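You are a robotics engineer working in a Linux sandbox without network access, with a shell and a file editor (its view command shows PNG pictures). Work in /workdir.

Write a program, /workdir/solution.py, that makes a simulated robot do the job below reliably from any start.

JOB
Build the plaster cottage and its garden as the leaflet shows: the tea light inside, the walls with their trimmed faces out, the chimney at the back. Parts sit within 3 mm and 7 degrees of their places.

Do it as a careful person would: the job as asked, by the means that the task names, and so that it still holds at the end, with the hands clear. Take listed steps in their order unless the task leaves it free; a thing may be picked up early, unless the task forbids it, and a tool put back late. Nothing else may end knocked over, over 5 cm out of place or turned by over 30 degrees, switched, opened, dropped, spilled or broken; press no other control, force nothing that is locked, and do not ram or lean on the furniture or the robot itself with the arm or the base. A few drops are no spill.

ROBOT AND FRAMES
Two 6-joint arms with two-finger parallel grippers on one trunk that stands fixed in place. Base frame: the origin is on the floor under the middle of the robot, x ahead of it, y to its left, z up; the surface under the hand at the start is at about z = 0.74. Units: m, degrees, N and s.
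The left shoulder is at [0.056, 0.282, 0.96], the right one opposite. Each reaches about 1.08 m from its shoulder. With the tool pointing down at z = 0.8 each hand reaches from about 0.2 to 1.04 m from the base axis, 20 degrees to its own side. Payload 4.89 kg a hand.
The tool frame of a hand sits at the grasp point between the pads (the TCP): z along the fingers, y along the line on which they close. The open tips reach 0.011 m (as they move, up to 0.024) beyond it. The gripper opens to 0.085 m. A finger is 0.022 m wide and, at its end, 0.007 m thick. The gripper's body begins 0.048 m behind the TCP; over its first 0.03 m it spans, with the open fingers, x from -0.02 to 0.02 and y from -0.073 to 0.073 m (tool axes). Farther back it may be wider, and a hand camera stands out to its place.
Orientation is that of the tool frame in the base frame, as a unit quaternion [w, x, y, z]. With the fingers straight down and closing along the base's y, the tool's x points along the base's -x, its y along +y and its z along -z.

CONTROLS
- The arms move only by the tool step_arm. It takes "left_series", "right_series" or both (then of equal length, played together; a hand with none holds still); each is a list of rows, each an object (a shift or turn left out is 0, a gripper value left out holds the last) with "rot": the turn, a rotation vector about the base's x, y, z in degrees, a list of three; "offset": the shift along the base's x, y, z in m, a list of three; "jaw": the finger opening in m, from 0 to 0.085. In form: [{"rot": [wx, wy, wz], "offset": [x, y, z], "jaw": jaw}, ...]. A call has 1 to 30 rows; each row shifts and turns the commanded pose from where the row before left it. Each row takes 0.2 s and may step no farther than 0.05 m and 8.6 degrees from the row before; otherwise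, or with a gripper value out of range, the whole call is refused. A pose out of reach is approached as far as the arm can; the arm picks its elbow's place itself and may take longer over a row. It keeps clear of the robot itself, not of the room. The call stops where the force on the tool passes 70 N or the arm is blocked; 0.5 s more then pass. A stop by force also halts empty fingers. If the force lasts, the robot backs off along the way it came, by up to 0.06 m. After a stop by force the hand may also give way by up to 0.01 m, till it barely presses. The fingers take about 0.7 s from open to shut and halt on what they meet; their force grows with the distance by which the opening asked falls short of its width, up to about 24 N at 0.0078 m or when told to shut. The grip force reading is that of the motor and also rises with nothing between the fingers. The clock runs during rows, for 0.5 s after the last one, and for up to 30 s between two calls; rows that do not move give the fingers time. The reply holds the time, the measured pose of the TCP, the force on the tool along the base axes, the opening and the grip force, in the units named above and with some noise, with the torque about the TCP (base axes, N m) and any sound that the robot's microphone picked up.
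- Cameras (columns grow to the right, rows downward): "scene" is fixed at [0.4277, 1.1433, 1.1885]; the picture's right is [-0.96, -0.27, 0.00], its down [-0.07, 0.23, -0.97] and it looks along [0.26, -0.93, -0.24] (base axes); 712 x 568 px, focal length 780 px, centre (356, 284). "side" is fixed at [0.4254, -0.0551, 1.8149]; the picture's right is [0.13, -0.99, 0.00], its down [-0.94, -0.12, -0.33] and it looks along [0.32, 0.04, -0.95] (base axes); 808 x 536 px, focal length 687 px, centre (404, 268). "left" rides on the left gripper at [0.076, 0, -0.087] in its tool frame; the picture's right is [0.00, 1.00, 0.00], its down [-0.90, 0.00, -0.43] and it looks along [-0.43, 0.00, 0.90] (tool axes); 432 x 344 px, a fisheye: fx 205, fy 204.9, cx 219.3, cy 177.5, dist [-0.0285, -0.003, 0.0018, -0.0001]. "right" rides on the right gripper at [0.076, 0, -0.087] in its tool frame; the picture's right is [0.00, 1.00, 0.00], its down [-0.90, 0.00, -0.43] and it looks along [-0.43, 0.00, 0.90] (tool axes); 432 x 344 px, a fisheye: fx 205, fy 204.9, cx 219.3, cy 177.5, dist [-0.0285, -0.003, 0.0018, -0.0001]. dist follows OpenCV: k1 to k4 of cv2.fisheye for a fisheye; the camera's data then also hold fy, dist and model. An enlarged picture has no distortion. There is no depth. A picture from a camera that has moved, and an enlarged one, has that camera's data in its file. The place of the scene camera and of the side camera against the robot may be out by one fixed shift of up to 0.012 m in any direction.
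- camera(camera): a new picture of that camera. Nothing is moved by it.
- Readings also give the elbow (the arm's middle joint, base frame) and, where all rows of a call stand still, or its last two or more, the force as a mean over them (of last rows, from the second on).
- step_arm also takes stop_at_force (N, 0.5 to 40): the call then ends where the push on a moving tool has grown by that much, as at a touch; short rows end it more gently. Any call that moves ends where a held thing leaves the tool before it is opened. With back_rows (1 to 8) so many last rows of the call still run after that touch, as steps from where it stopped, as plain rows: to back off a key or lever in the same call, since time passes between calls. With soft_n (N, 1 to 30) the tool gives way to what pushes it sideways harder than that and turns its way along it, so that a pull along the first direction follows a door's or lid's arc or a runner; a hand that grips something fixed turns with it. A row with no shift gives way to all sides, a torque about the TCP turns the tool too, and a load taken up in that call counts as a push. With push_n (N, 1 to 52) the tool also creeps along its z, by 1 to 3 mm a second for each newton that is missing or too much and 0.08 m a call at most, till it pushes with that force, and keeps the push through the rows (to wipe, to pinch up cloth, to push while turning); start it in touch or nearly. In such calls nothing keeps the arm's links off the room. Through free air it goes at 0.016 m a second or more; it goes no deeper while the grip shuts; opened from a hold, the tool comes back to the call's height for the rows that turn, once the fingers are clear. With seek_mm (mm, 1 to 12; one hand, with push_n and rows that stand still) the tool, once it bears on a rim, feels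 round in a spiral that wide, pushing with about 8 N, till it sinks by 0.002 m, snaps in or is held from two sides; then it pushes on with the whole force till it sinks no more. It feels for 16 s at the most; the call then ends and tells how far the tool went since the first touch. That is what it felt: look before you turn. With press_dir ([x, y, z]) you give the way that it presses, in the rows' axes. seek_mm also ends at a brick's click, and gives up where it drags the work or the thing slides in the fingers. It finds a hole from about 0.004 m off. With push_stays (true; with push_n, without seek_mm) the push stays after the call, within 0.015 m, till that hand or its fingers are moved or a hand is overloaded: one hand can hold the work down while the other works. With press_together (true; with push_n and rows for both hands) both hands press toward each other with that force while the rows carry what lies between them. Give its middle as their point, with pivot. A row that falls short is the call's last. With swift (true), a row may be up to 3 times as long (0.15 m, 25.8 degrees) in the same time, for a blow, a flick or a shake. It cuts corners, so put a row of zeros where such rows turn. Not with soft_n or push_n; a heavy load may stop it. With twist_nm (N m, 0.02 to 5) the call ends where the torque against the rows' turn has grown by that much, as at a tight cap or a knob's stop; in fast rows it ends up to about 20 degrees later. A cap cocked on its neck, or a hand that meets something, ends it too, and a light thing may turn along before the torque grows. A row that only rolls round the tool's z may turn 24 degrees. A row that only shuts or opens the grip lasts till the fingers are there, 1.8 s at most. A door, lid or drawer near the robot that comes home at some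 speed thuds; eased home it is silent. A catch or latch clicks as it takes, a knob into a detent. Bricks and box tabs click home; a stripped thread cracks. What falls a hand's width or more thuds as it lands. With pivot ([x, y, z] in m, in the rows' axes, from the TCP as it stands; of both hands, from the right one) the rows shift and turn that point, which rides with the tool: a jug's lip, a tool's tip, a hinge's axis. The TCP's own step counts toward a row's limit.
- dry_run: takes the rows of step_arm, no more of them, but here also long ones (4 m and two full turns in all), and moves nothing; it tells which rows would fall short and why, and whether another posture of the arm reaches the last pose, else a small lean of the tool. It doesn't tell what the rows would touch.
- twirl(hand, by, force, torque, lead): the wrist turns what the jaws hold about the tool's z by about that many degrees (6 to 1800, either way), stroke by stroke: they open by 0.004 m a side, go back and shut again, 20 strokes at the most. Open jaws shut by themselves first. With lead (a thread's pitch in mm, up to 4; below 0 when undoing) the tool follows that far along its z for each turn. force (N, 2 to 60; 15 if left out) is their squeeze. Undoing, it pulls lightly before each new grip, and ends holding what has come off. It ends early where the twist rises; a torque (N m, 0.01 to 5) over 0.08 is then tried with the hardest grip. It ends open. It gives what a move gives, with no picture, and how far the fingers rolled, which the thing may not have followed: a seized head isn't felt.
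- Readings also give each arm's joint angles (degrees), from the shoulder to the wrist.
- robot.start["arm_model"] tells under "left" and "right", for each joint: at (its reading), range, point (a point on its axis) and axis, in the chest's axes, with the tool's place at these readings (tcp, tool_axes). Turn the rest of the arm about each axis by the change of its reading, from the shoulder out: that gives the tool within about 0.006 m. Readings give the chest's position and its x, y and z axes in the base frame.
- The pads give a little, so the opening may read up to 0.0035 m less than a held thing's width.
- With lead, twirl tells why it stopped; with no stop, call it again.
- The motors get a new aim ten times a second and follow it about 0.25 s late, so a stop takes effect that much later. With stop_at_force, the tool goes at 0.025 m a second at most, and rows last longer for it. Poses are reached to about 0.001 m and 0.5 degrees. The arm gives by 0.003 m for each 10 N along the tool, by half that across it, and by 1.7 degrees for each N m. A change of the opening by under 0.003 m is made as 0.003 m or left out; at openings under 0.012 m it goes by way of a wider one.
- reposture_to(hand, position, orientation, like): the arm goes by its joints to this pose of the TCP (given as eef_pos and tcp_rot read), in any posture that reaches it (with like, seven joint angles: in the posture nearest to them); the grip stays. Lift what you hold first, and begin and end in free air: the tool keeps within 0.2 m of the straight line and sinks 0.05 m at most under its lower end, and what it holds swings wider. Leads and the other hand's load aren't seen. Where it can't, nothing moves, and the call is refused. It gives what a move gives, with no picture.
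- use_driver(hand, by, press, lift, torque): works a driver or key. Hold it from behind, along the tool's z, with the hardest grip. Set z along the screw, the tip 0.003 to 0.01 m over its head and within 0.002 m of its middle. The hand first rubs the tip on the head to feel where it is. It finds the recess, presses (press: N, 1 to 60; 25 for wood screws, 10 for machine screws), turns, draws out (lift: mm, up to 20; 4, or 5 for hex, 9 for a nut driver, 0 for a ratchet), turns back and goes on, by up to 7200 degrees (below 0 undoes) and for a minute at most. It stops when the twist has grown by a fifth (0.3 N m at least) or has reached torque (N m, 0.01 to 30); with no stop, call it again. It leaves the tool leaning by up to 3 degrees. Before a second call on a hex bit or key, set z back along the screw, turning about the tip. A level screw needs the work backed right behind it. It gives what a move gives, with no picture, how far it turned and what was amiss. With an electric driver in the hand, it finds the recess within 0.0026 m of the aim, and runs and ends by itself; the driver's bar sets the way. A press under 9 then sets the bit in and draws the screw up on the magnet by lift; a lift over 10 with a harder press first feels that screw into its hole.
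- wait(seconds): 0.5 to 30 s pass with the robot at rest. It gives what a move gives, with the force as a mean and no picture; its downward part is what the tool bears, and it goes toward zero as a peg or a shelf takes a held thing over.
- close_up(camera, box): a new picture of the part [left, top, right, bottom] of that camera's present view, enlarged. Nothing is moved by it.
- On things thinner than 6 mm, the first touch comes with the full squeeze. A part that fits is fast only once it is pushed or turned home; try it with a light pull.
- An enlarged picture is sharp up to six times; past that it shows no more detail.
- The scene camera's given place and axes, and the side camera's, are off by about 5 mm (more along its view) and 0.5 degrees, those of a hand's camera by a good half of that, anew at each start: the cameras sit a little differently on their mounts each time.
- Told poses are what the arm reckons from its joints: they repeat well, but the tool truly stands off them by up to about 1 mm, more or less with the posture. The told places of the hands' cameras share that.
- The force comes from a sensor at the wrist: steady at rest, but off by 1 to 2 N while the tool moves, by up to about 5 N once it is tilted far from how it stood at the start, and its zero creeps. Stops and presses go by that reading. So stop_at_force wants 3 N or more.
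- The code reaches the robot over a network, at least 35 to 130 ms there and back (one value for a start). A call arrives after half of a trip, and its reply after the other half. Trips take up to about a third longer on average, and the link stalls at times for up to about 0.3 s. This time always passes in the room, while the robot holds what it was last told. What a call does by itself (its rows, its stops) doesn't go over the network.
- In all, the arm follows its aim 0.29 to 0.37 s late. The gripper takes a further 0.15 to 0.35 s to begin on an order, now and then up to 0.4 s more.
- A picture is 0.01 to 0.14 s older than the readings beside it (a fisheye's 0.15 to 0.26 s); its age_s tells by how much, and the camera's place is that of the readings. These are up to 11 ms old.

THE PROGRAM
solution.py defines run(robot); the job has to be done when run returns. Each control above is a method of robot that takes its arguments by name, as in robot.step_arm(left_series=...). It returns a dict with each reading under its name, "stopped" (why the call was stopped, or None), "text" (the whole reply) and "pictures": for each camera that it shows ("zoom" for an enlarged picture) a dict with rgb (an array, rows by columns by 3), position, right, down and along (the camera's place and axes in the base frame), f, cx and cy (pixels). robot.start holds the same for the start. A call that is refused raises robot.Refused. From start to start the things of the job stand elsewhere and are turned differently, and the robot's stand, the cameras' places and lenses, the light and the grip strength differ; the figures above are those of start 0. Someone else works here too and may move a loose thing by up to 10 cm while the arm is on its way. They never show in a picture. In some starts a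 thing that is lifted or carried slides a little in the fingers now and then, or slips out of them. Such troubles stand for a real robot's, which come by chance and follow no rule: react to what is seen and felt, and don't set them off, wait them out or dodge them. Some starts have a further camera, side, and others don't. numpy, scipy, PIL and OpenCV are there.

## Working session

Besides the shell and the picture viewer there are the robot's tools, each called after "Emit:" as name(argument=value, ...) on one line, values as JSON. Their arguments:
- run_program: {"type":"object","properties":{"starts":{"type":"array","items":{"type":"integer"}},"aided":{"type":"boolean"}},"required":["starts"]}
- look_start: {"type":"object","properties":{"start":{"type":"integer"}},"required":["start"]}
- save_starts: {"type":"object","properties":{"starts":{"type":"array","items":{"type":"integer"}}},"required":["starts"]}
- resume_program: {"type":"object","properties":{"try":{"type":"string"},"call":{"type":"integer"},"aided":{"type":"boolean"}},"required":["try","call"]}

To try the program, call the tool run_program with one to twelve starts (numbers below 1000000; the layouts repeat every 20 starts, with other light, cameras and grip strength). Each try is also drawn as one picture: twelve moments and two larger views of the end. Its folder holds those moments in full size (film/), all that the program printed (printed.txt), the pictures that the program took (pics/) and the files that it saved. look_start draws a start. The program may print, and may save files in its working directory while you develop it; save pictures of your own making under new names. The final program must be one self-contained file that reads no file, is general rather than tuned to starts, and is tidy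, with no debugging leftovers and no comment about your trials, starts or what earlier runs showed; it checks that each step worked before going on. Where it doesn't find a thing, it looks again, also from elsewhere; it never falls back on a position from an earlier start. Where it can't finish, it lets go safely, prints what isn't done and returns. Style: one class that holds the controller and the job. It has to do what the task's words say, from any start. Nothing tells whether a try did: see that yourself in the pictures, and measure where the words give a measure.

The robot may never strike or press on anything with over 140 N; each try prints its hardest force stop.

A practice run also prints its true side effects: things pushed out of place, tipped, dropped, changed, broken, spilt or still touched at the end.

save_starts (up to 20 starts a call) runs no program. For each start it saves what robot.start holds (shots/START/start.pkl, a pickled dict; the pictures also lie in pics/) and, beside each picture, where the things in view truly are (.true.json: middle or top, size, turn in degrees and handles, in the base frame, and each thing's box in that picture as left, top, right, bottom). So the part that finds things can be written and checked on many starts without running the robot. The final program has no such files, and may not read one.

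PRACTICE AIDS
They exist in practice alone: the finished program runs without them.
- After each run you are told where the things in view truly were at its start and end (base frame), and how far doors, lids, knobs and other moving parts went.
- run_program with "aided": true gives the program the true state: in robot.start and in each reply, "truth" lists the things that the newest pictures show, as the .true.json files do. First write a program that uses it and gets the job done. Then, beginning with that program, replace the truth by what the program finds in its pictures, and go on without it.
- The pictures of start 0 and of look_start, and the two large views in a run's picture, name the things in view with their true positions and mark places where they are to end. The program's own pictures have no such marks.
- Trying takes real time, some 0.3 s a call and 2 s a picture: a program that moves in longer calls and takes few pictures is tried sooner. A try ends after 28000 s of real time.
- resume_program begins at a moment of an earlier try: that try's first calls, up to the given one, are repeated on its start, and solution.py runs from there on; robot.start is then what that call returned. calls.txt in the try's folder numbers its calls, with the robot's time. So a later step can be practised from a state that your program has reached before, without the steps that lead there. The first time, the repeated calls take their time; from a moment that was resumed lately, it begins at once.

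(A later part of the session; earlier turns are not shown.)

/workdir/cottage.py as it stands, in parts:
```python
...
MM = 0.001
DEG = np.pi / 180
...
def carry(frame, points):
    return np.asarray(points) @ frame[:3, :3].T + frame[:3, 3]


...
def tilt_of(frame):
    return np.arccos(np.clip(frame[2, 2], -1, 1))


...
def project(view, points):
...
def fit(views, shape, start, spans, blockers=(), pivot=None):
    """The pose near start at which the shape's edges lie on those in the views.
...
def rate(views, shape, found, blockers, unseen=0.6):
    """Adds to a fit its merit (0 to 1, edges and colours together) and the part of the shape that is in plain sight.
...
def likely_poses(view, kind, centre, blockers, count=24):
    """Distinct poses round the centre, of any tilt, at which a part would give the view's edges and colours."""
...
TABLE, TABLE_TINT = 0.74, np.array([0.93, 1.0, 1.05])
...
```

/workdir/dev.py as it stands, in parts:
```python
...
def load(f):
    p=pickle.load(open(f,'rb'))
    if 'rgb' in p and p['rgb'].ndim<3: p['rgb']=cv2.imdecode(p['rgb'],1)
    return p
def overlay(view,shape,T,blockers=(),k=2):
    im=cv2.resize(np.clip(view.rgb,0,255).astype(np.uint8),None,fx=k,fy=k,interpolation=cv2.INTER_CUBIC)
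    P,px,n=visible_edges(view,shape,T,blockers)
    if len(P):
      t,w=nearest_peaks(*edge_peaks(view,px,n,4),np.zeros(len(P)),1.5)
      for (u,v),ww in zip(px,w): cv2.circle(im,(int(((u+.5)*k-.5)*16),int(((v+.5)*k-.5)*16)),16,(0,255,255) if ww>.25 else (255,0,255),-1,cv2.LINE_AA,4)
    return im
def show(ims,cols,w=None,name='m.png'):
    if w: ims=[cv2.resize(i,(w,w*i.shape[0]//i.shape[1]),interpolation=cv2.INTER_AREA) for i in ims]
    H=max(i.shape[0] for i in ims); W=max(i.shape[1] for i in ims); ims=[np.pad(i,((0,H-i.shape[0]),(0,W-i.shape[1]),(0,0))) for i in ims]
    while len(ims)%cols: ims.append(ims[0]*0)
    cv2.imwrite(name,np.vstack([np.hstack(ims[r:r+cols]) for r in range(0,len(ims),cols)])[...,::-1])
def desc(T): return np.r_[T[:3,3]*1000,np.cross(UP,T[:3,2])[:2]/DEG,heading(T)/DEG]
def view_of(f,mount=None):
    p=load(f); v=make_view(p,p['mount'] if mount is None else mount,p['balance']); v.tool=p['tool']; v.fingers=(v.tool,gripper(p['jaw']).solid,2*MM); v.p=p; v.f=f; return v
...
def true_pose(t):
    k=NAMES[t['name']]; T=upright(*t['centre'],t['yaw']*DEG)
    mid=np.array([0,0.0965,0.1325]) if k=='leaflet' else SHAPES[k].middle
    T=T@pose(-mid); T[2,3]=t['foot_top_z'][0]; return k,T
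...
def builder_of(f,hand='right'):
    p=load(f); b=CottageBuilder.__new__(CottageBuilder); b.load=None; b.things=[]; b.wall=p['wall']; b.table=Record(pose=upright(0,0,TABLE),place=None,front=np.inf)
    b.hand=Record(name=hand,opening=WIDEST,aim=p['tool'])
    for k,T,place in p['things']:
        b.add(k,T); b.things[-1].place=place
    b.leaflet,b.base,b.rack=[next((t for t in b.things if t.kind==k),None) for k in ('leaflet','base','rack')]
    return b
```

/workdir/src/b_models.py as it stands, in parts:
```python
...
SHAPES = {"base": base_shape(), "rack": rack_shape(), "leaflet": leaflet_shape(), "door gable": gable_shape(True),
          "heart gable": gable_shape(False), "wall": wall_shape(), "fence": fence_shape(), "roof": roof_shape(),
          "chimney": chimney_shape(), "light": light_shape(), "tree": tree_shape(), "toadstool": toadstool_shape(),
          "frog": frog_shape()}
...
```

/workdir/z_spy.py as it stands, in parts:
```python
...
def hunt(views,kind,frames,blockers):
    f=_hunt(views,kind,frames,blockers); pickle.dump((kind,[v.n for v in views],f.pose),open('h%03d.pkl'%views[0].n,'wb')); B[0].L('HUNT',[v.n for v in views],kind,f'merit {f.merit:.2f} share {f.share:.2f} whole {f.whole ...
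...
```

```bash
cd /workdir && cat src/b_models.py src/c_vision.py
```

```text
# ---------------------------------------------------------------- the kit
# A thing's origin is the middle of its foot. A panel is wide along x and has its trimmed face toward -y;
# the base has its path toward -y, the roof its peg toward +y and the frog its eyes toward +y.

PLATE, POND, FLOOR = 16.0, 12.0, 8.0
SLOT_SIZES = {"gable": (23, 6), "wall": (19, 6), "fence": (26, 5)}
RIDGE_TOP, ROOF_SEAT, PEG = 70.1, 54.5, 34.0
LEAFLET_LEAN = 30 * DEG
FRONT = np.array([0.0, -1.0, 0.0])

# Each place of the leaflet: kind of part, then x, y, z (mm) and turn (degrees) on the base.
PLACES = {
    "tea light": ("light", 0, 28, FLOOR, 0),
    "back gable": ("heart gable", 0, 68, FLOOR, 180),
    "front gable": ("door gable", 0, -12, FLOOR, 0),
    "left wall": ("wall", -35, 28, FLOOR, -90),
    "right wall": ("wall", 35, 28, FLOOR, 90),
    "roof": ("roof", 0, 28, ROOF_SEAT, 0),
    "chimney": ("chimney", 0, 28 + PEG, ROOF_SEAT + RIDGE_TOP, 0),
    "left tree": ("tree", -86, 52, FLOOR, 0),
    "right tree": ("tree", 86, 52, FLOOR, 0),
    "frog": ("frog", 78, -22, POND, 0),
    "toadstool": ("toadstool", -80, -22, FLOOR, 0),
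    "left fence": ("fence", -52, -70, FLOOR, 0),
    "right fence": ("fence", 52, -70, FLOOR, 0),
}
RACK_SLOTS = [(size, x, y) for size, y in (("gable", 65), ("wall", 0), ("fence", -65)) for x in (56, -56)]


def base_shape():
    slots = [oblong(0, y, 23, 6) for y in (68, -12)] + [oblong(x, 28, 6, 19) for x in (-35, 35)]
    slots += [oblong(x, -70, 26, 5) for x in (-52, 52)]
    holes = slots + [oval(0, 28, 18.8), oval(-86, 52, 14.7), oval(86, 52, 14.7), oval(-80, -22, 11.7)]
    pond = oval(78, -22, 22)
    stones = [oval(1, -29, 10, 6.6), oval(-3, -46, 10.6, 7.1), oval(3, -62, 9.2, 6.1), oval(-1, -77, 9.5, 6.4)]
    drawn = [edge for figure in (*holes, pond, *stones) for edge in ring_edges(post(figure, [PLATE]), UP)]
    lawn = np.array([(x, y) for x in np.linspace(-104, 104, 20) for y in np.linspace(-78, 78, 15)])
    for figure in (*holes, pond, *stones):
        lawn = lawn[outside(hull_planes(post(figure, (-9, 9))), post(lawn, [0])) > 2]
    painted = [("green", spots(post(lawn, [PLATE]), UP)), ("blue", spots(post(oval(78, -22, 15, 9, 12), [POND]), UP)),
               ("not green", spots(post([figure.mean(axis=0) for figure in (*holes, *stones)], [PLATE - 3]), UP))]
    return make_shape([post(oblong(0, 0, 115, 88, 20), (0, PLATE))], 3, painted=painted, drawn=drawn)


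def rack_shape():
    wood = post([(x, y) for x in np.linspace(-93, 93, 12) for y in np.linspace(-78, 78, 10)], [PLATE])
    around = post([(x, y) for x in np.linspace(-108, 108, 13) for y in np.linspace(-93, 93, 11)
                   if abs(x) > 100 or abs(y) > 85], [PLATE])
    drawn = [edge for size, x, y in RACK_SLOTS
             for edge in ring_edges(post(oblong(x, y, *SLOT_SIZES[size]), [PLATE]), UP)]
    return make_shape([post(oblong(0, 0, 100, 85, 4), (0, PLATE))], 3, drawn=drawn,
                      painted=[("wood", spots(wood, UP)), ("not wood", spots(around, UP))])


def panel_paint(plain, figures, absent=()):
    """Marks for a cream panel with coloured figures on its trimmed face; its back shows none, nor the absent ones."""
    return ([(colour, spots(slab(points, [-5]), FRONT)) for colour, points in (("cream", plain), *figures)]
            + [("not " + colour, spots(slab(points, [5]), -FRONT)) for colour, points in (*figures, *absent)]
            + [("cream", spots(slab(plain, [5]), -FRONT))])


def gable_shape(with_door):
    body = [(-40, 8), (40, 8), (40, 58), (0, 98), (-40, 58)]
    trim = [(-35.3, 12.7), (35.3, 12.7), (35.3, 56), (0, 91.4), (-35.3, 56)]
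    door = ("blue", oval(0, 28, 7, 11, 10))
    heart = ("rust", [(side * x, z) for x, z in ((17, 51), (15, 44), (9, 36), (3, 31)) for side in (1, -1)])
    plain = [(side * x, z) for x, z in ((19, 21), (27, 21), (27, 31), (28, 41), (28, 51), (15, 66)) for side in (1, -1)]
    painted = panel_paint(plain, [door], [heart]) if with_door else panel_paint(plain, [heart], [door])
    return make_shape([slab(body, (-5, 5)), box((-22, 22), (-5, 5), (0.3, 8))], 1.5, painted=painted,
                      drawn=ring_edges(slab(trim, [-5.1]), FRONT))


def wall_shape():
    shutters, panes = [oblong(x, 33, 5.5, 12) for x in (-18.5, 18.5)], [oblong(x, 34, 4.25, 10) for x in (-5.75, 5.75)]
    drawn = [edge for figures, side in ((shutters, 1), (panes, -1)) for figure in figures
             for edge in ring_edges(slab(figure, [-5.1 * side]), FRONT * side)]
    painted = panel_paint(list(product((-29, -15, 0, 15, 29), (13, 51))),
                          [("blue", list(product((-21, -16, 16, 21), (27, 33, 39))))])
    return make_shape([box((-34, 34), (-5, 5), (8, 56)), box((-18, 18), (-5, 5), (0.3, 8))], 1.5,
                      painted=painted, drawn=drawn)


def fence_shape():
    pickets = [slab([(x - 4.5, 8), (x + 4.5, 8), (x + 4.5, 34), (x, 39), (x - 4.5, 34)], (-4, 4))
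               for x in range(-26, 27, 13)]
    rails = [box((-26, 26), (-4, 4), (8, 13)), box((-26, 26), (-4, 4), (24, 29)), box((-25, 25), (-4, 4), (0.3, 8))]
    return make_shape(pickets + rails, 1.2, ["grey"] * len(pickets))


def roof_shape():
    slopes = [slab([(0, 52.5), (s * 52.5, 0), (s * 57, 0), (s * 57, 4.3), (0, 61.3)], (-54, 54)) for s in (-1, 1)]
    ridge = box((-11, 11), (-54, 54), (51, RIDGE_TOP))
    peg = box((-5, 5), (PEG - 5, PEG + 5), (RIDGE_TOP, 80))
    return make_shape([*slopes, ridge, peg], 2, ["red", "red", "red", "grey"])


def chimney_shape():
    flue = oblong(0, 0, 5.7, 5.7)
    painted = [("dark", spots(post(oblong(0, 0, 2, 2), [28]), UP)), ("grey", spots(post(oblong(0, 0, 9, 9), [28]), UP))]
    painted += [("grey", spots([side * 12.4 + UP * 25], side)) for side in (X, Y, -X, -Y)]
    return make_shape([box((-10.5, 10.5), (-10.5, 10.5), (0.5, 22)), box((-12.4, 12.4), (-12.4, 12.4), (22, 27.7))], 1,
                      painted=painted, drawn=ring_edges(post(flue, [28]), UP))


def light_shape():
    flame = lathe([(2, 19), (4.2, 23), (4.2, 26), (2.5, 31), (0.6, 35)])
    return make_shape([flame, lathe([(18, 0), (18, 18.8)])], 1.5, ["amber", "grey"])


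def tree_shape():
    crown = lathe([(12, 24), (16.5, 30), (16.5, 48), (11.5, 57), (5, 64)])
    return make_shape([crown, lathe([(14, 0), (14, 14)]), lathe([(5, 14), (5, 24)])], 1.5, ["leaf"], rounded=True)


def toadstool_shape():
    cap = lathe([(16, 20), (16, 27.5), (13, 33), (7, 36)])
    return make_shape([cap, lathe([(11, 0), (11, 12), (9, 20)])], 1.5, ["red"], rounded=True)


def frog_shape():
    outlines = [oval(0, 0, 19.2, 11.3), oval(-5.9, 10.6, 6.2, count=20), oval(5.9, 10.6, 6.2, count=20)]
    return make_shape([post(outline, (0.3, 8.5)) for outline in outlines], 1.2, ["lime"] * 3, rounded=True,
                      bulk=[post(oval(0, 2, 16, 12, 8), (8, 12))])


def leaflet_shape():
    """The origin is the middle of the sheet's lower edge."""
    def on_sheet(points, behind=0):
        return carry(pose(turn=(-LEAFLET_LEAN, 0, 0)), slab(points, np.atleast_1d(behind)))

    facing = carry(pose(turn=(-LEAFLET_LEAN, 0, 0)), FRONT)
    drawings = [(-148, 215), (-52, 198), (52, 204), (154, 204), (-147, 113), (53, 113), (153, 113),
                (-147, 23), (-20, 28), (125, 22)]
    lawns = [(x + dx, z + dz) for x, z in drawings for dx, dz in ((-22, 10), (0, 0), (22, 10))]
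    paper = [(x, z) for x in (-100, 0, 100) for z in (95, 125, 160, 255)] + [(-50, 125), (-95, 40), (50, 40), (195, 50)]
    roofs = [(115, 60), (135, 60), (-20, 60), (-142, 148)]
    figures = (("pale green", lawns), ("not pale green", paper), ("red", roofs))
    return make_shape([on_sheet(oblong(0, 154, 210, 154), (0, 2))], 6,
                      painted=[(colour, spots(on_sheet(points), facing)) for colour, points in figures])


SHAPES = {"base": base_shape(), "rack": rack_shape(), "leaflet": leaflet_shape(), "door gable": gable_shape(True),
          "heart gable": gable_shape(False), "wall": wall_shape(), "fence": fence_shape(), "roof": roof_shape(),
          "chimney": chimney_shape(), "light": light_shape(), "tree": tree_shape(), "toadstool": toadstool_shape(),
          "frog": frog_shape()}


# ---------------------------------------------------------------- the gripper (tool axes)

WIDEST = 85 * MM
CAMERA_PLACE = np.array([0.076, 0, -0.087])


def tip_reach(opening):
    """How far the finger tips reach beyond the TCP."""
    return np.sqrt(0.0575 ** 2 - (opening / 2 - 0.0057) ** 2) - 0.033


def gripper_pieces(opening):
    """Convex pieces of the hand at this opening, the two pads first."""
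    inner, tip = opening / 2 / MM, tip_reach(opening) / MM

    def from_tip(*corners):
        return [(inner + out, tip - back) for out, back in corners]

    knuckle = (61 + opening / MM * 0.1, -63 - opening / MM * 0.2)
    pad = [(side * x, tip - back) for x, back in ((8.5, 0), (11, 2.5), (11, 37.5)) for side in (1, -1)]
    outlines = [(7.5, from_tip((7, 6), (11, 6), (13.5, 13), (14, 37), (7, 37))),
                (14, from_tip((2, 37.5), (15, 35), (31, 49), (31, 57), (2, 57))),
                (19.5, from_tip((1, 42), (13, 42)) + [(20, -78), (7, -78)]),
                (12, from_tip((31, 49)) + [knuckle, (knuckle[0] - 8, knuckle[1] - 8), (30, -88)] + from_tip((20, 52)))]
    pieces = [slab(pad, (side * inner, side * (inner + 7.5))) for side in (1, -1)]
    pieces += [np.array([(x, side * y, z) for y, z in outline for x in (-half, half)])
               for half, outline in outlines for side in (1, -1)]
    pieces += [np.vstack([box((-20, 20), (-36, 36), [-63]), post(oval(0, 0, 39, count=12), (-85, -150))]),
               post(oval(0, 0, 45, count=12), (-150, -290)), box((-62, -35), (-20, 20), (-115, -68)),
               np.vstack([box((58, 100), (-19, 19), (-114, -72)), box([35], (-6, 6), (-120, -100))]),
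               box((-20, 20), (-15, 15), (-63, -46))]
    return [piece * MM for piece in pieces]


@lru_cache(maxsize=None)
def gripper_model(millimetres):
    """Points on the hand's skin, and the pieces that its own camera sees."""
    pieces = gripper_pieces(millimetres * MM)
    skin = []
    for k, piece in enumerate(pieces):
        spacing = 4 * MM if k < 4 else 7 * MM if k < 10 else 14 * MM
        count = int(ConvexHull(piece).area / spacing ** 2 / 2)
        skin += [piece, sample_edges(hull_edges(piece), spacing)[:, :3], sample_faces(piece, count)[:, :3]]
    return Record(skin=np.vstack(skin), solid=make_solid(pieces[:11]))


def gripper(opening):
    return gripper_model(round(min(opening, WIDEST) / MM))


# ---------------------------------------------------------------- pictures

# Hue (from, to, in degrees) and least saturation of each colour, once the table is made grey.
HUES = {"green": (88, 135, 0.22), "pale green": (60, 140, 0.10), "leaf": (112, 165, 0.30), "lime": (58, 94, 0.45),
        "red": (-22, 19, 0.42), "rust": (-22, 31, 0.35), "amber": (22, 58, 0.28), "wood": (18, 66, 0.13),
        "cream": (25, 84, 0.13), "blue": (185, 240, 0.25)}


def make_view(picture, mount, balance):
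    """A picture with its camera's pose; mount corrects the told pose and balance the colour cast."""
    told = np.eye(4)
    told[:3, :3] = Rotation.from_matrix(np.c_[picture["right"], picture["down"], picture["along"]]).as_matrix()
    told[:3, 3] = picture["position"]
    rgb = np.asarray(picture["rgb"], np.float32) * np.asarray(balance, np.float32)
    tones = cv2.GaussianBlur(rgb @ np.float32([[0.3, 1.0, 0.4], [0.5, -1.0, 0.4], [0.2, 0.0, -0.8]]), (0, 0), 0.8)
    slopes = [cv2.Scharr(tones, cv2.CV_32F, *order, scale=1 / 32) for order in ((1, 0), (0, 1))]
    grain = float(np.median(length(np.dstack(slopes))))
    return Record(rgb=rgb, told=told, camera=told @ mount, slopes=slopes, grain=max(grain, 0.35), masks={},
                  hsv=cv2.cvtColor(cv2.GaussianBlur(rgb, (0, 0), 0.8), cv2.COLOR_RGB2HSV),
                  size=np.array(rgb.shape[1::-1]), focal=np.array([picture["f"], picture.get("fy", picture["f"])]),
                  centre=np.array([picture["cx"], picture["cy"]]) - 0.5,
                  bend=np.array(picture["dist"]) if picture.get("model") == "fisheye" else None)


def bent(angles, bend):
    return angles * np.polyval([*bend[::-1], 1], angles ** 2)


def project(view, points):
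    local = carry(invert(view.camera), points)
    if view.bend is None:
        flat = local[..., :2] / np.maximum(local[..., 2:], 1e-4)
    else:
        flat = unit(local[..., :2]) * bent(np.arctan2(length(local[..., :2]), local[..., 2]), view.bend)[..., None]
    return flat * view.focal + view.centre


def rays(view, pixels):
    flat = (np.asarray(pixels, float) - view.centre) / view.focal
    if view.bend is None:
        angles = np.arctan(length(flat))
    else:
        angles = length(flat)
        for _ in range(8):
            angles = angles + length(flat) - bent(angles, view.bend)
    local = np.concatenate([unit(flat) * np.sin(angles)[..., None], np.cos(angles)[..., None]], -1)
    return local @ view.camera[:3, :3].T


def on_level(view, pixels, height):
    """Where the rays of the pixels meet a level plane."""
    ways = rays(view, pixels)
    return view.camera[:3, 3] + ways * ((height - view.camera[2, 3]) / np.minimum(ways[..., 2:], -1e-3))


def in_view(view, pixels, border=2):
    return ((pixels > border) & (pixels < view.size - 1 - border)).all(axis=-1)


def read(image, pixels):
    """Values of an image at a table of pixels."""
    return cv2.remap(image, np.asarray(pixels, np.float32), None, cv2.INTER_LINEAR, borderMode=cv2.BORDER_REPLICATE)


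def colour_mask(view, colour):
    """From 0 to 1, how well each pixel has the colour."""
    if colour not in view.masks:
        hue, saturation, value = cv2.split(view.hsv)
        if colour.startswith("not "):
            mask = 1 - colour_mask(view, colour[4:])
        elif colour == "dark":
            mask = np.clip((0.55 - value / cv2.dilate(value, np.ones((3, 3)), iterations=20)) / 0.15, 0, 1)
        elif colour == "grey":
            mask = np.clip((0.30 - saturation) / 0.08, 0, 1) * np.clip((value - 55) / 20, 0, 1)
        else:
            low, high, least = HUES[colour]
            if colour == "cream":
                least = least * np.clip((260 - value) / 70, 0.35, 1)  # it pales in strong light
            inside = (high - low) / 2 - np.abs(wrap(hue - (low + high) / 2, 360))
            mask = np.clip(inside / 6 + 0.5, 0, 1) * np.clip((saturation / least - 0.75) * 2, 0, 1) * (value > 25)
        view.masks[colour] = mask.astype(np.float32)
    return view.masks[colour]


def covered(eye, points, planes, margin):
    """Which points a convex piece, grown by the margin, hides from the eye."""
    at_point = points @ planes[:, :3].T + planes[:, 3] - margin
    change = (eye - points) @ planes[:, :3].T
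    crossing = -at_point / np.where(np.abs(change) < 1e-9, 1e-9, change)
    enter = np.where(change < -1e-9, crossing, 0).max(axis=1)
    leave = np.where(change >= -1e-9, crossing, 1).min(axis=1)
    return enter < np.minimum(leave, 1)


def hidden(eye, points, blockers):
    """Which points lie behind a blocker (pose, solid, margin)."""
    behind, ways = np.zeros(len(points), bool), unit(points - eye)
    for frame, solid, margin in blockers:
        centres = carry(frame, solid.centres) - eye
        close = length(centres) ** 2 - np.maximum(ways @ centres.T, 0) ** 2 < (solid.radii + 2 * abs(margin)) ** 2
        back = invert(frame)
        for k in np.flatnonzero(close.any(axis=0)):
            chosen = np.flatnonzero(close[:, k] & ~behind)
            behind[chosen] = covered(carry(back, eye), carry(back, points[chosen]), solid.planes[k], margin)
    return behind


def unhidden(view, points, blockers):
    """Which points are in the picture, behind neither the fingers nor a blocker."""
    return in_view(view, project(view, points)) & ~hidden(view.camera[:3, 3], points, (view.fingers, *blockers))


def colour_tally(view, marks, frames, blockers=()):
    """For each colour of a shape's marks and each pose: how many spots lie on that colour, and how many are seen."""
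    frames = np.asarray(frames)
    tally = []
    for colour, rows in marks.items():
        if len(rows):
            points = rows[:, :3] @ frames[:, :3, :3].transpose(0, 2, 1) + frames[:, None, :3, 3]
            normals = rows[:, 3:] @ frames[:, :3, :3].transpose(0, 2, 1)
            seen = (unit(view.camera[:3, 3] - points) * normals).sum(axis=-1) > 0.15
            seen[seen] = unhidden(view, points[seen], blockers)
            hits = read(colour_mask(view, colour), project(view, points)) * seen
            tally.append([hits.sum(axis=1), seen.sum(axis=1)])
    return np.swapaxes(tally, 0, 1)


# ---------------------------------------------------------------- fitting a shape to the edges in a picture

INDEPENDENT_SAMPLES = 30
USUAL_SLIDE = np.array([0.4 * MM, 2.6 * MM, 1.0 * DEG])


def visible_edges(view, shape, frame, blockers, wanted=True):
    """The shape's edge samples that the view shows: their points, pixels and normals in the picture."""
    toward = unit(carry(invert(frame), view.camera[:3, 3]) - shape.points)
    first, second = (toward * shape.first).sum(axis=1), (toward * shape.second).sum(axis=1)
    chosen = np.flatnonzero(np.where(shape.outline_only, first * second < 0, np.maximum(first, second) > 0.03) & wanted)
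    own = [(frame, shape.solid, -0.1 * MM)] if len(shape.pieces) > 1 else []
    chosen = chosen[unhidden(view, carry(frame, shape.points[chosen]), [*own, *blockers])]
    points = carry(frame, shape.points[chosen])
    pixels = project(view, points)
    along = project(view, points + shape.directions[chosen] @ frame[:3, :3].T * MM) - pixels
    scale = view.focal[0] * MM / length(points - view.camera[:3, 3])
    keep = length(along) > 0.25 * scale
    return points[keep], pixels[keep], unit(along[keep])[:, ::-1] * [1, -1]


def edge_peaks(view, pixels, normals, reach):
    """Offsets and strengths (0 to 1) of the picture's edges along each normal, one column for each pixel step."""
    steps = np.arange(-reach - 3, reach + 4)
    at = pixels[:, None] + steps[None, :, None] * normals[:, None]
    beside = normals[:, None, ::-1] * [1.5, -1.5]
    dx, dy = (sum(read(slope, at + k * beside) for k in (-1, 0, 1)) / 3 for slope in view.slopes)
    nx, ny = normals[:, None, :1], normals[:, None, 1:]
    across, along = length(dx * nx + dy * ny), length(dy * nx - dx * ny)
    before, here, after = across[:, 2:-4], across[:, 3:-3], across[:, 4:-2]
    sharp = here - np.minimum(across[:, :-6], across[:, 6:]) - view.grain
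    peak = (here >= before) & (here > after) & (here > 2 * along[:, 3:-3]) & (sharp > 0) & in_view(view, at[:, 3:-3])
    offsets = steps[3:-3] + 0.5 * (before - after) / np.minimum(before - 2 * here + after, -1e-6) * peak
    return offsets, np.where(peak, sharp / (np.abs(sharp) + 3 * view.grain), 0)


def motion(view, points, pixels, normals, pivot):
    """Pixels by which each edge sample moves across its edge, for each shift and turn in the pivot's axes."""
    axes = pivot[:3, :3].T
    ways = [*axes] + [np.cross(axis, points - pivot[:3, 3]) for axis in axes]
    moved = np.stack([project(view, points + 1e-5 * way) for way in ways], axis=1)
    return ((moved - pixels[:, None]) * normals[:, None]).sum(axis=2) / 1e-5


def nearest_peaks(offsets, strengths, expected, width):
    """For each sample the offset of its likeliest edge, and a weight that fades with the distance."""
    weights = strengths * np.exp(-0.5 * ((offsets - expected[:, None]) / width) ** 2)
    best = weights.argmax(axis=1)[:, None]
    return np.take_along_axis(offsets, best, 1)[:, 0], np.take_along_axis(weights, best, 1)[:, 0]


def best_step(moves, target, weights, prior, change):
    """The step that best moves the samples to their targets, while the prior keeps the whole change small."""
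    return np.linalg.solve((moves.T * weights) @ moves + prior, (moves.T * weights) @ target - prior @ change)


def best_guess(offsets, strengths, moves, spans):
    """Of many changes within the spans, the one that lays most samples on edges."""
    count = min(5000, 25 ** len(spans))
    guesses = np.random.default_rng(0).uniform(-1, 1, (count, len(spans))) * spans
    guesses[0] = 0
    width = max(1.0, 0.7 * float(np.sqrt(((moves * spans) ** 2).sum(axis=1).mean())) / count ** (1 / len(spans)))
    reach = offsets.shape[1] // 2
    worth = np.zeros_like(strengths)
    for step in range(-int(2.5 * width) - 1, int(2.5 * width) + 2):
        worth = np.maximum(worth, np.roll(strengths, step, axis=1) * np.exp(-0.5 * (step / width) ** 2))
    columns = np.clip(np.rint(guesses @ moves.T).astype(int) + reach, 0, 2 * reach)
    scores = worth[np.arange(len(moves)), columns].mean(axis=1) * (1 - 0.03 * ((guesses / spans) ** 2).mean(axis=1))
    return guesses[scores.argmax()], width


def fit(views, shape, start, spans, blockers=(), pivot=None):
    """The pose near start at which the shape's edges lie on those in the views.

    spans gives how far it may shift and turn along the pivot's axes (upright through the shape if left out);
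    a span of 0 locks that freedom. share tells how much of the visible edge was found.
    """
    spans = np.array(spans, float)
    free = spans > 0
    pivot = pose(carry(start, shape.middle)) if pivot is None else pivot
    change = np.zeros(6)
    found = Record(pose=start)
    for scope in (1, 0.3, 0, 0):
        edges = [(view, *visible_edges(view, shape, found.pose, blockers)) for view in views]
        edges = [entry for entry in edges if len(entry[1]) >= 12]
        if not edges:
            return Record(pose=start, share=0.0, count=0, change=np.zeros(6))
        moves = np.vstack([motion(*entry, pivot @ pose(change[:3])) for entry in edges])[:, free]
        reach = int(min(80, np.percentile(np.abs(moves) @ spans[free], 90) * scope)) + 4
        peaks = [edge_peaks(view, pixels, normals, reach) for view, _, pixels, normals in edges]
        offsets, strengths = np.concatenate(peaks, axis=1)
        step, width = np.zeros(free.sum()), 1.0
        if scope:
            step, width = best_guess(offsets, strengths, moves, spans[free] * scope)
        prior = np.diag((2 / spans[free]) ** 2) * len(moves) / INDEPENDENT_SAMPLES
        for width in (1.5 * width, width, max(0.9, width / 2), max(0.9, width / 2)):
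            target, weights = nearest_peaks(offsets, strengths, moves @ step, width)
            step = best_step(moves, target, weights, prior, change[free])
        change[free] += step
        target, weights = nearest_peaks(offsets, strengths, moves @ step, 1.5)
        found = Record(pose=pivot @ pose(change[:3], change[3:]) @ invert(pivot) @ start, change=change,
                       share=float(np.minimum(weights / 0.5, 1).mean()), count=len(moves))
    return found


def steps_along(profile):
    """Places and strengths (0 to 1) of the sharp steps in a row of colours."""
    slope = length(np.gradient(cv2.GaussianBlur(np.log(profile + 15), (1, 0), 0, sigmaY=0.8), axis=0))
    before, here, after = slope[2:-4], slope[3:-3], slope[4:-2]
    sharp = here - np.maximum(np.minimum(slope[:-6], slope[6:]), np.median(slope))
    peaks = np.flatnonzero((here >= before) & (here > after) & (sharp > 0.35 * here))
    places = peaks + 3 + 0.5 * (before - after)[peaks] / (before - 2 * here + after)[peaks]
    return places, sharp[peaks] / (sharp[peaks] + 0.012)


def fit_edge_on(view, shape, start, pads):
    """The pose of a panel that may have slid and turned between the pads, seen edge on.

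    Its corners show as steps in the colours along its edge, and no other step may lie between them.
    """
    middles = (np.abs(shape.directions[:, 1]) > 0.9) & (np.abs(shape.points[:, 1]) < 0.1 * MM)
    corners = carry(invert(pads), visible_edges(view, shape, start, (), middles)[0])
    eye = carry(invert(pads), view.camera[:3, 3]) * [1, 0, 1]

    def bearings(changes):
        dx, dz, turn = changes.T[..., None]
        x, z = corners[:, 0], corners[:, 2]
        return np.arctan2(x * np.cos(turn) + z * np.sin(turn) + dx - eye[0],
                          z * np.cos(turn) - x * np.sin(turn) + dz - eye[2]) * view.focal[0]

    if len(corners) < 2:
        return Record(pose=start, share=0.0, change=np.zeros(3))
    corners = corners[np.argsort(bearings(np.zeros(3)))]
    known = bearings(np.zeros(3))
    line = np.arange(known[0] - 0.25 * view.focal[0], known[-1] + 0.25 * view.focal[0])
    ways = np.c_[np.sin(line / view.focal[0]), 0 * line, np.cos(line / view.focal[0])]
    distances = np.interp(line, known, length(corners - eye))
    strip = eye + (distances[:, None] * ways)[:, None] + box([0], np.linspace(-2.2, 2.2, 11), [0]) * MM
    places, strengths = steps_along(read(view.rgb, project(view, carry(pads, strip))).mean(axis=1))
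    places += line[0]
    fine = np.arange(line[0], line[-1], 0.25)
    worth = (strengths * np.exp(-0.5 * ((fine[:, None] - places) / 1.3) ** 2)).max(axis=1, initial=0)
    passed = np.r_[0, np.cumsum(strengths ** 2)]
    changes = box(np.linspace(-6, 6, 31), np.linspace(-4, 20, 61), np.linspace(-12, 12, 61)) * [MM, MM, DEG]
    at = np.sort(bearings(changes), axis=1)
    strays = passed[np.searchsorted(places, at[:, 1:] - 3)] - passed[np.searchsorted(places, at[:, :-1] + 3)]
    scores = (np.interp(at, fine, worth).sum(axis=1) - 0.7 * np.maximum(strays, 0).sum(axis=1)
              - 0.16 * length(changes / USUAL_SLIDE))
    change = changes[scores.argmax()]
    for _ in range(3):
        at = bearings(change)
        moves = (bearings(change + np.eye(3) * 1e-6) - at).T / 1e-6
        target, weights = nearest_peaks(np.r_[places, 0] - at[:, None], np.r_[strengths, 0], np.zeros(len(at)), 1.5)
        change = change + best_step(moves, target, weights, np.diag(0.25 / USUAL_SLIDE ** 2), change)
    return Record(pose=pads @ pose((change[0], 0, change[1]), (0, change[2], 0)) @ invert(pads) @ start, change=change,
                  share=float(np.minimum(weights / 0.5, 1).mean()))


def calibrate(views, shape, frame, mount, table, blockers):
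    """The camera's true seat on its hand, and the shape's pose, from several views of it standing on the table."""
    prior = np.diag(1 / np.array([3 * MM] * 3 + [0.4 * DEG] * 3 + [0.05, 0.05, 1.0 * MM, 1e-6, 1e-6, 0.2]) ** 2)
    sightings = []
    for view in views:
        view.camera = view.told @ mount
        seen = fit([view], shape, frame, [9 * MM, 9 * MM, 5 * MM, 0, 0, 2 * DEG], blockers).pose
        seen = fit([view], shape, seen, [1.5 * MM, 1.5 * MM, 3 * MM, DEG, DEG, DEG / 2], blockers)
        if seen.share > 0.4:
            points, pixels, normals = visible_edges(view, shape, seen.pose, blockers)
            target, weights = nearest_peaks(*edge_peaks(view, pixels, normals, 4), np.zeros(len(points)), 1.0)
            goal = pixels + normals * target[:, None]
            sightings.append((view, carry(invert(seen.pose), points), goal, normals, weights))
    for _ in range(4 if sightings else 0):
        known = np.r_[mount[:3, 3], turn_between(np.eye(4), mount),
                      0, 0, frame[2, 3] - table, np.cross(UP, frame[:3, 2])[:2], 0]
        matrix, side = prior.copy(), -prior @ known
        for view, local, goal, normals, weights in sightings:
            view.camera = view.told @ mount
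            points = carry(frame, local)
            pixels = project(view, points)
            moves = np.c_[-motion(view, points, pixels, normals, view.camera),
                          motion(view, points, pixels, normals, pose(frame[:3, 3]))]
            weights = weights * 150 / weights.sum()
            matrix += (moves.T * weights) @ moves
            side += (moves.T * weights) @ ((goal - pixels) * normals).sum(axis=1)
        step = np.linalg.solve(matrix, side)
        mount = mount @ pose(step[:3], step[3:6])
        frame = pose(frame[:3, 3] + step[6:9], step[9:]) @ pose(-frame[:3, 3]) @ frame
    return mount, frame


def colour_balance(view, table, tint):
    """Gains for red, green and blue that give the table its usual tint."""
    pixels = project(view, box(np.linspace(0.58, 1.0, 22), np.linspace(-0.55, 0.55, 56), [table]))
    colours = read(view.rgb, pixels[in_view(view, pixels, 30)][None])[0]
    colours = colours[(colours.min(axis=1) > 50) & (colours.max(axis=1) < 250)]
    if len(colours) < 50:
        return np.ones(3)
    return tint / np.median(colours / colours[:, 1:2], axis=0)
```

```bash
cd /workdir && cat > t68.py <<'E'
from dev import *
d='runs/053_start150/'
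ims=[]
for h in ('h084','h089'):
    kind,ns,P=pickle.load(open(d+h+'.pkl','rb'))
    views=[view_of(d+'v%03d.pkl'%n) for n in ns]
    t=[t for t in views[0].p['truth'] if t['name']=='pond frog'][0]
    k,T=true_pose(t); print(t, desc(T))
    b=builder_of(d+'v%03d.pkl'%ns[0]); bl=[(t.pose,t.shape.solid,1.5*MM) for t in b.things if t.kind!='frog']
    f=hunt(views,kind,[T],bl); print('from truth',f.merit,f.share,desc(f.pose))
    g=rate(views,SHAPES[kind],fit(views,SHAPES[kind],T,[3*MM,3*MM,2*MM,0,0,8*DEG],bl),bl); print('level',g.merit,g.share,desc(g.pose))
    fr=likely_poses(views[0],kind,np.r_[P[:2,3],TABLE],bl)
    for F in fr[:24]:
        f=hunt(views,kind,[F],bl); print('  ',desc(F),'%.0f'%(tilt_of(F)/DEG),'->','%.2f %.2f'%(f.merit,f.share),desc(f.pose),'%.0f'%(tilt_of(f.pose)/DEG))
    if h=='h084':
      for PP in (g.pose,P):
        for v in views:
            im=overlay(v,SHAPES[kind],PP,bl,4); c=((project(v,carry(PP,SHAPES[kind].middle))+.5)*4).astype(int)
            im=np.pad(im,((150,150),(150,150),(0,0))); ims.append(im[c[1]:c[1]+300,c[0]:c[0]+300])
show(ims,3)
E
python3 t68.py
```

```text
{'name': 'pond frog', 'centre': [0.611, -0.344, 0.746], 'size': [0.038, 0.028, 0.012], 'yaw': 89.0, 'tilt': 0, 'foot_top_z': [0.74, 0.752]} [ 613.75 -344.05  740.      0.      0.     89.  ]
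from truth 0.5943391303301674 0.7999037697562595 [ 613.92 -343.87  739.04    0.25   -0.28   92.32]
level 0.7316002377797755 0.7899677555832337 [ 613.67 -343.9   739.6     0.      0.     91.37]
   [ 609.45 -340.56  754.83    3.63  -23.94   98.63] 25 -> 0.56 0.78 [ 615.1  -342.86  741.54    7.09  -22.57   97.83] 24
   [ 609.5  -341.4   760.     -0.     -0.    -92.29] 180 -> 0.61 0.80 [ 613.75 -343.89  748.14    0.1    -0.39  -88.24] 180
   [ 609.49 -343.99  747.7     0.      0.     84.54] 0 -> 0.57 0.78 [ 613.52 -343.97  739.87   -0.29   -0.15   90.7 ] 0
   [ 604.14 -341.12  754.83    0.97   24.19  -92.29] 25 -> 0.25 0.51 [ 608.86 -343.92  741.9     0.98   27.8   -94.91] 29
   [ 606.72 -341.34  752.5    -3.63   23.94   98.63] 25 -> 0.61 0.80 [ 611.75 -343.56  741.04   -0.23   25.41   94.21] 26
   [ 604.65 -341.14  754.83  -10.57   21.78  -64.11] 25 -> 0.21 0.51 [ 606.07 -342.34  749.13   -9.81   25.42  -65.04] 28
   [ 609.22 -345.43  754.83   -8.1   -22.82   70.45] 25 -> 0.28 0.59 [ 614.09 -347.57  742.76   -9.15  -24.85   72.31] 28
   [ 604.84 -338.74  754.83   12.28   20.87 -120.47] 25 -> 0.14 0.42 [ 607.87 -342.97  747.14    8.01   21.52 -115.1 ] 24
   [ 606.92 -341.28  752.5    10.57  -21.78  -64.11] 25 -> 0.14 0.43 [ 611.32 -343.15  740.95   13.08  -22.    -62.73] 27
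   [ 608.99 -342.95  747.7     0.      0.   -106.38] 0 -> 0.25 0.55 [ 609.67 -343.8   740.17   -0.75   -0.1  -110.23] 1
   [ 606.6  -342.81  760.      0.      0.     70.45] 180 -> 0.22 0.50 [ 609.27 -343.53  749.8     1.15    0.51   67.92] 179
   [ 607.23 -339.36  747.7     0.      0.   -134.56] 0 -> 0.24 0.56 [ 607.9  -342.28  737.78    0.77    0.28 -133.87] 1
   [ 606.72 -343.69  752.5     8.1    22.82   70.45] 25 -> 0.34 0.60 [ 610.49 -345.06  741.2     3.99   24.55   76.56] 26
   [ 609.16 -343.81  752.5   -18.79   15.27  140.9 ] 25 -> 0.23 0.50 [ 614.81 -345.88  740.03  -17.17   14.55  142.02] 23
   [ 608.88 -341.18  747.7     0.      0.    -92.29] 0 -> 0.16 0.51 [ 613.7  -343.82  739.35    0.19   -0.63  -89.14] 1
   [ 611.73 -342.66  747.7     0.      0.    112.72] 0 -> 0.34 0.63 [ 611.38 -340.87  744.32    2.66    5.93  108.86] 7
   [ 604.46 -339.76  760.      0.      0.     56.36] 180 -> 0.23 0.52 [ 606.48 -342.21  751.87    1.66    0.34   52.88] 178
   [ 608.49 -343.08  754.83   14.51  -19.39  126.81] 25 -> 0.12 0.44 [ 609.07 -342.62  746.57   15.96  -18.57  129.09] 25
   [ 608.89 -341.02  760.      0.      0.     84.54] 180 -> 0.14 0.46 [ 613.15 -343.84  749.26    0.87    0.68   89.29] 179
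   [ 611.39 -346.96  747.7     0.      0.    126.81] 0 -> 0.09 0.35 [ 613.42 -347.47  742.3    -0.71    0.29  125.27] 1
   [ 609.22 -340.08  760.      0.     -0.    -64.11] 180 -> 0.29 0.59 [ 612.7  -341.16  749.86   -0.79   -2.62  -68.52] 177
   [ 606.72 -342.49  747.7     0.      0.    -64.11] 0 -> 0.18 0.47 [ 608.82 -344.33  740.24   -0.95    1.37  -61.97] 2
   [ 609.12 -345.12  760.     -0.     -0.   -120.47] 180 -> 0.21 0.51 [ 611.68 -347.42  751.47    2.17   -2.68 -117.72] 177
   [ 606.24 -345.44  754.83  -19.61   14.21  -35.92] 25 -> 0.17 0.45 [ 606.5  -346.9   747.4   -21.46   14.87  -35.2 ] 27
{'name': 'pond frog', 'centre': [0.611, -0.344, 0.746], 'size': [0.038, 0.028, 0.012], 'yaw': 89.0, 'tilt': 0, 'foot_top_z': [0.74, 0.752]} [ 613.75 -344.05  740.      0.      0.     89.  ]
from truth 0.5655153508052413 0.7895386371452787 [ 613.66 -343.69  738.77   -0.15   -1.29   91.44]
level 0.7044931730622664 0.7739423693971159 [ 613.32 -343.81  739.56    0.      0.     90.57]
   [ 611.18 -344.2   754.83   -2.3   -24.1    84.54] 25 -> 0.47 0.72 [ 614.65 -344.45  741.7    -3.71  -24.21   86.88] 25
   [ 611.16 -343.31  747.7     0.      0.     98.63] 0 -> 0.58 0.80 [ 613.45 -343.23  739.16    0.27   -0.28   94.51] 0
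   [ 608.75 -343.83  760.     -0.     -0.    -92.29] 180 -> 0.57 0.78 [ 613.31 -343.73  748.03    0.87    0.75  -89.38] 179
   [ 606.15 -342.2   760.      0.      0.     56.36] 180 -> 0.25 0.54 [ 606.74 -342.47  750.53    0.68   -0.67   53.97] 179
   [ 606.07 -342.33  747.7     0.      0.   -120.47] 0 -> 0.25 0.56 [ 606.7  -342.16  739.69    1.66    2.77 -125.06] 3
   [ 606.03 -342.28  754.83    6.83   23.23 -106.38] 25 -> 0.28 0.56 [ 608.28 -343.6   740.81    4.51   25.79 -105.34] 27
   [ 606.   -343.71  752.5     2.3    24.1    84.54] 25 -> 0.55 0.76 [ 611.3  -344.11  740.21   -0.23   27.     88.58] 28
   [ 610.81 -341.75  754.83    9.35  -22.33  112.72] 25 -> 0.35 0.66 [ 612.14 -340.33  747.66   11.48  -22.4   109.16] 26
   [ 604.61 -346.99  754.83  -15.56   18.55  -50.01] 25 -> 0.16 0.48 [ 608.62 -346.55  749.92  -12.18   19.22  -48.29] 23
   [ 606.33 -345.49  747.7     0.      0.    -50.01] 0 -> 0.16 0.45 [ 606.39 -344.93  741.24   -0.96    1.09  -46.62] 1
   [ 605.94 -342.36  754.83   -4.95   23.7   -78.2 ] 25 -> 0.19 0.47 [ 608.15 -343.33  742.04   -6.77   26.24  -76.66] 28
   [ 608.14 -343.61  747.7     0.      0.    -92.29] 0 -> 0.10 0.40 [ 612.81 -344.04  739.21   -0.43   -0.84  -92.03] 1
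   [ 606.19 -343.65  752.5    15.56  -18.55  -50.01] 25 -> 0.16 0.42 [ 607.97 -343.48  741.64   16.19  -17.77  -45.73] 25
   [ 604.89 -340.15  754.83   16.99   17.25 -134.56] 25 -> 0.24 0.52 [ 605.87 -341.21  742.63   12.87   17.99 -130.91] 23
   [ 608.43 -348.59  752.5   -14.51   19.39  126.81] 25 -> 0.18 0.46 [ 611.9  -348.56  744.37  -14.36   20.7   129.53] 26
   [ 611.03 -344.64  747.7     0.      0.     70.45] 0 -> 0.42 0.69 [ 613.1  -344.73  739.17   -1.37    0.69   83.67] 2
   [ 608.59 -341.39  752.5   -16.99  -17.25 -134.56] 25 -> 0.25 0.54 [ 608.6  -343.16  739.69  -17.04  -17.33 -133.48] 25
   [ 608.15 -343.46  760.      0.      0.     84.54] 180 -> 0.10 0.39 [ 612.55 -343.94  749.07    1.37    0.09   87.47] 179
   [ 606.24 -345.37  760.     -0.      0.    126.81] 180 -> 0.15 0.43 [ 607.06 -344.23  752.38    0.06   -0.95  128.34] 179
   [ 609.32 -344.58  754.83   18.79  -15.27  140.9 ] 25 -> 0.11 0.36 [ 614.27 -345.2   745.34   19.41  -15.86  140.27] 26
   [ 608.19 -341.84  747.7     0.      0.    -78.2 ] 0 -> 0.09 0.39 [ 611.15 -342.13  742.54    0.73    0.24  -78.14] 1
   [ 608.47 -340.08  760.      0.     -0.    -64.11] 180 -> 0.19 0.50 [ 610.96 -339.94  752.74   -0.28   -3.37  -66.35] 177
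   [ 612.62 -344.03  747.7     0.      0.    140.9 ] 0 -> 0.18 0.47 [ 614.05 -344.16  748.16    0.14   -0.43  145.62] 0
   [ 610.35 -348.95  754.83  -13.41  -20.16   56.36] 25 -> 0.23 0.56 [ 611.73 -348.61  745.89  -14.46  -20.24   63.52] 26
```

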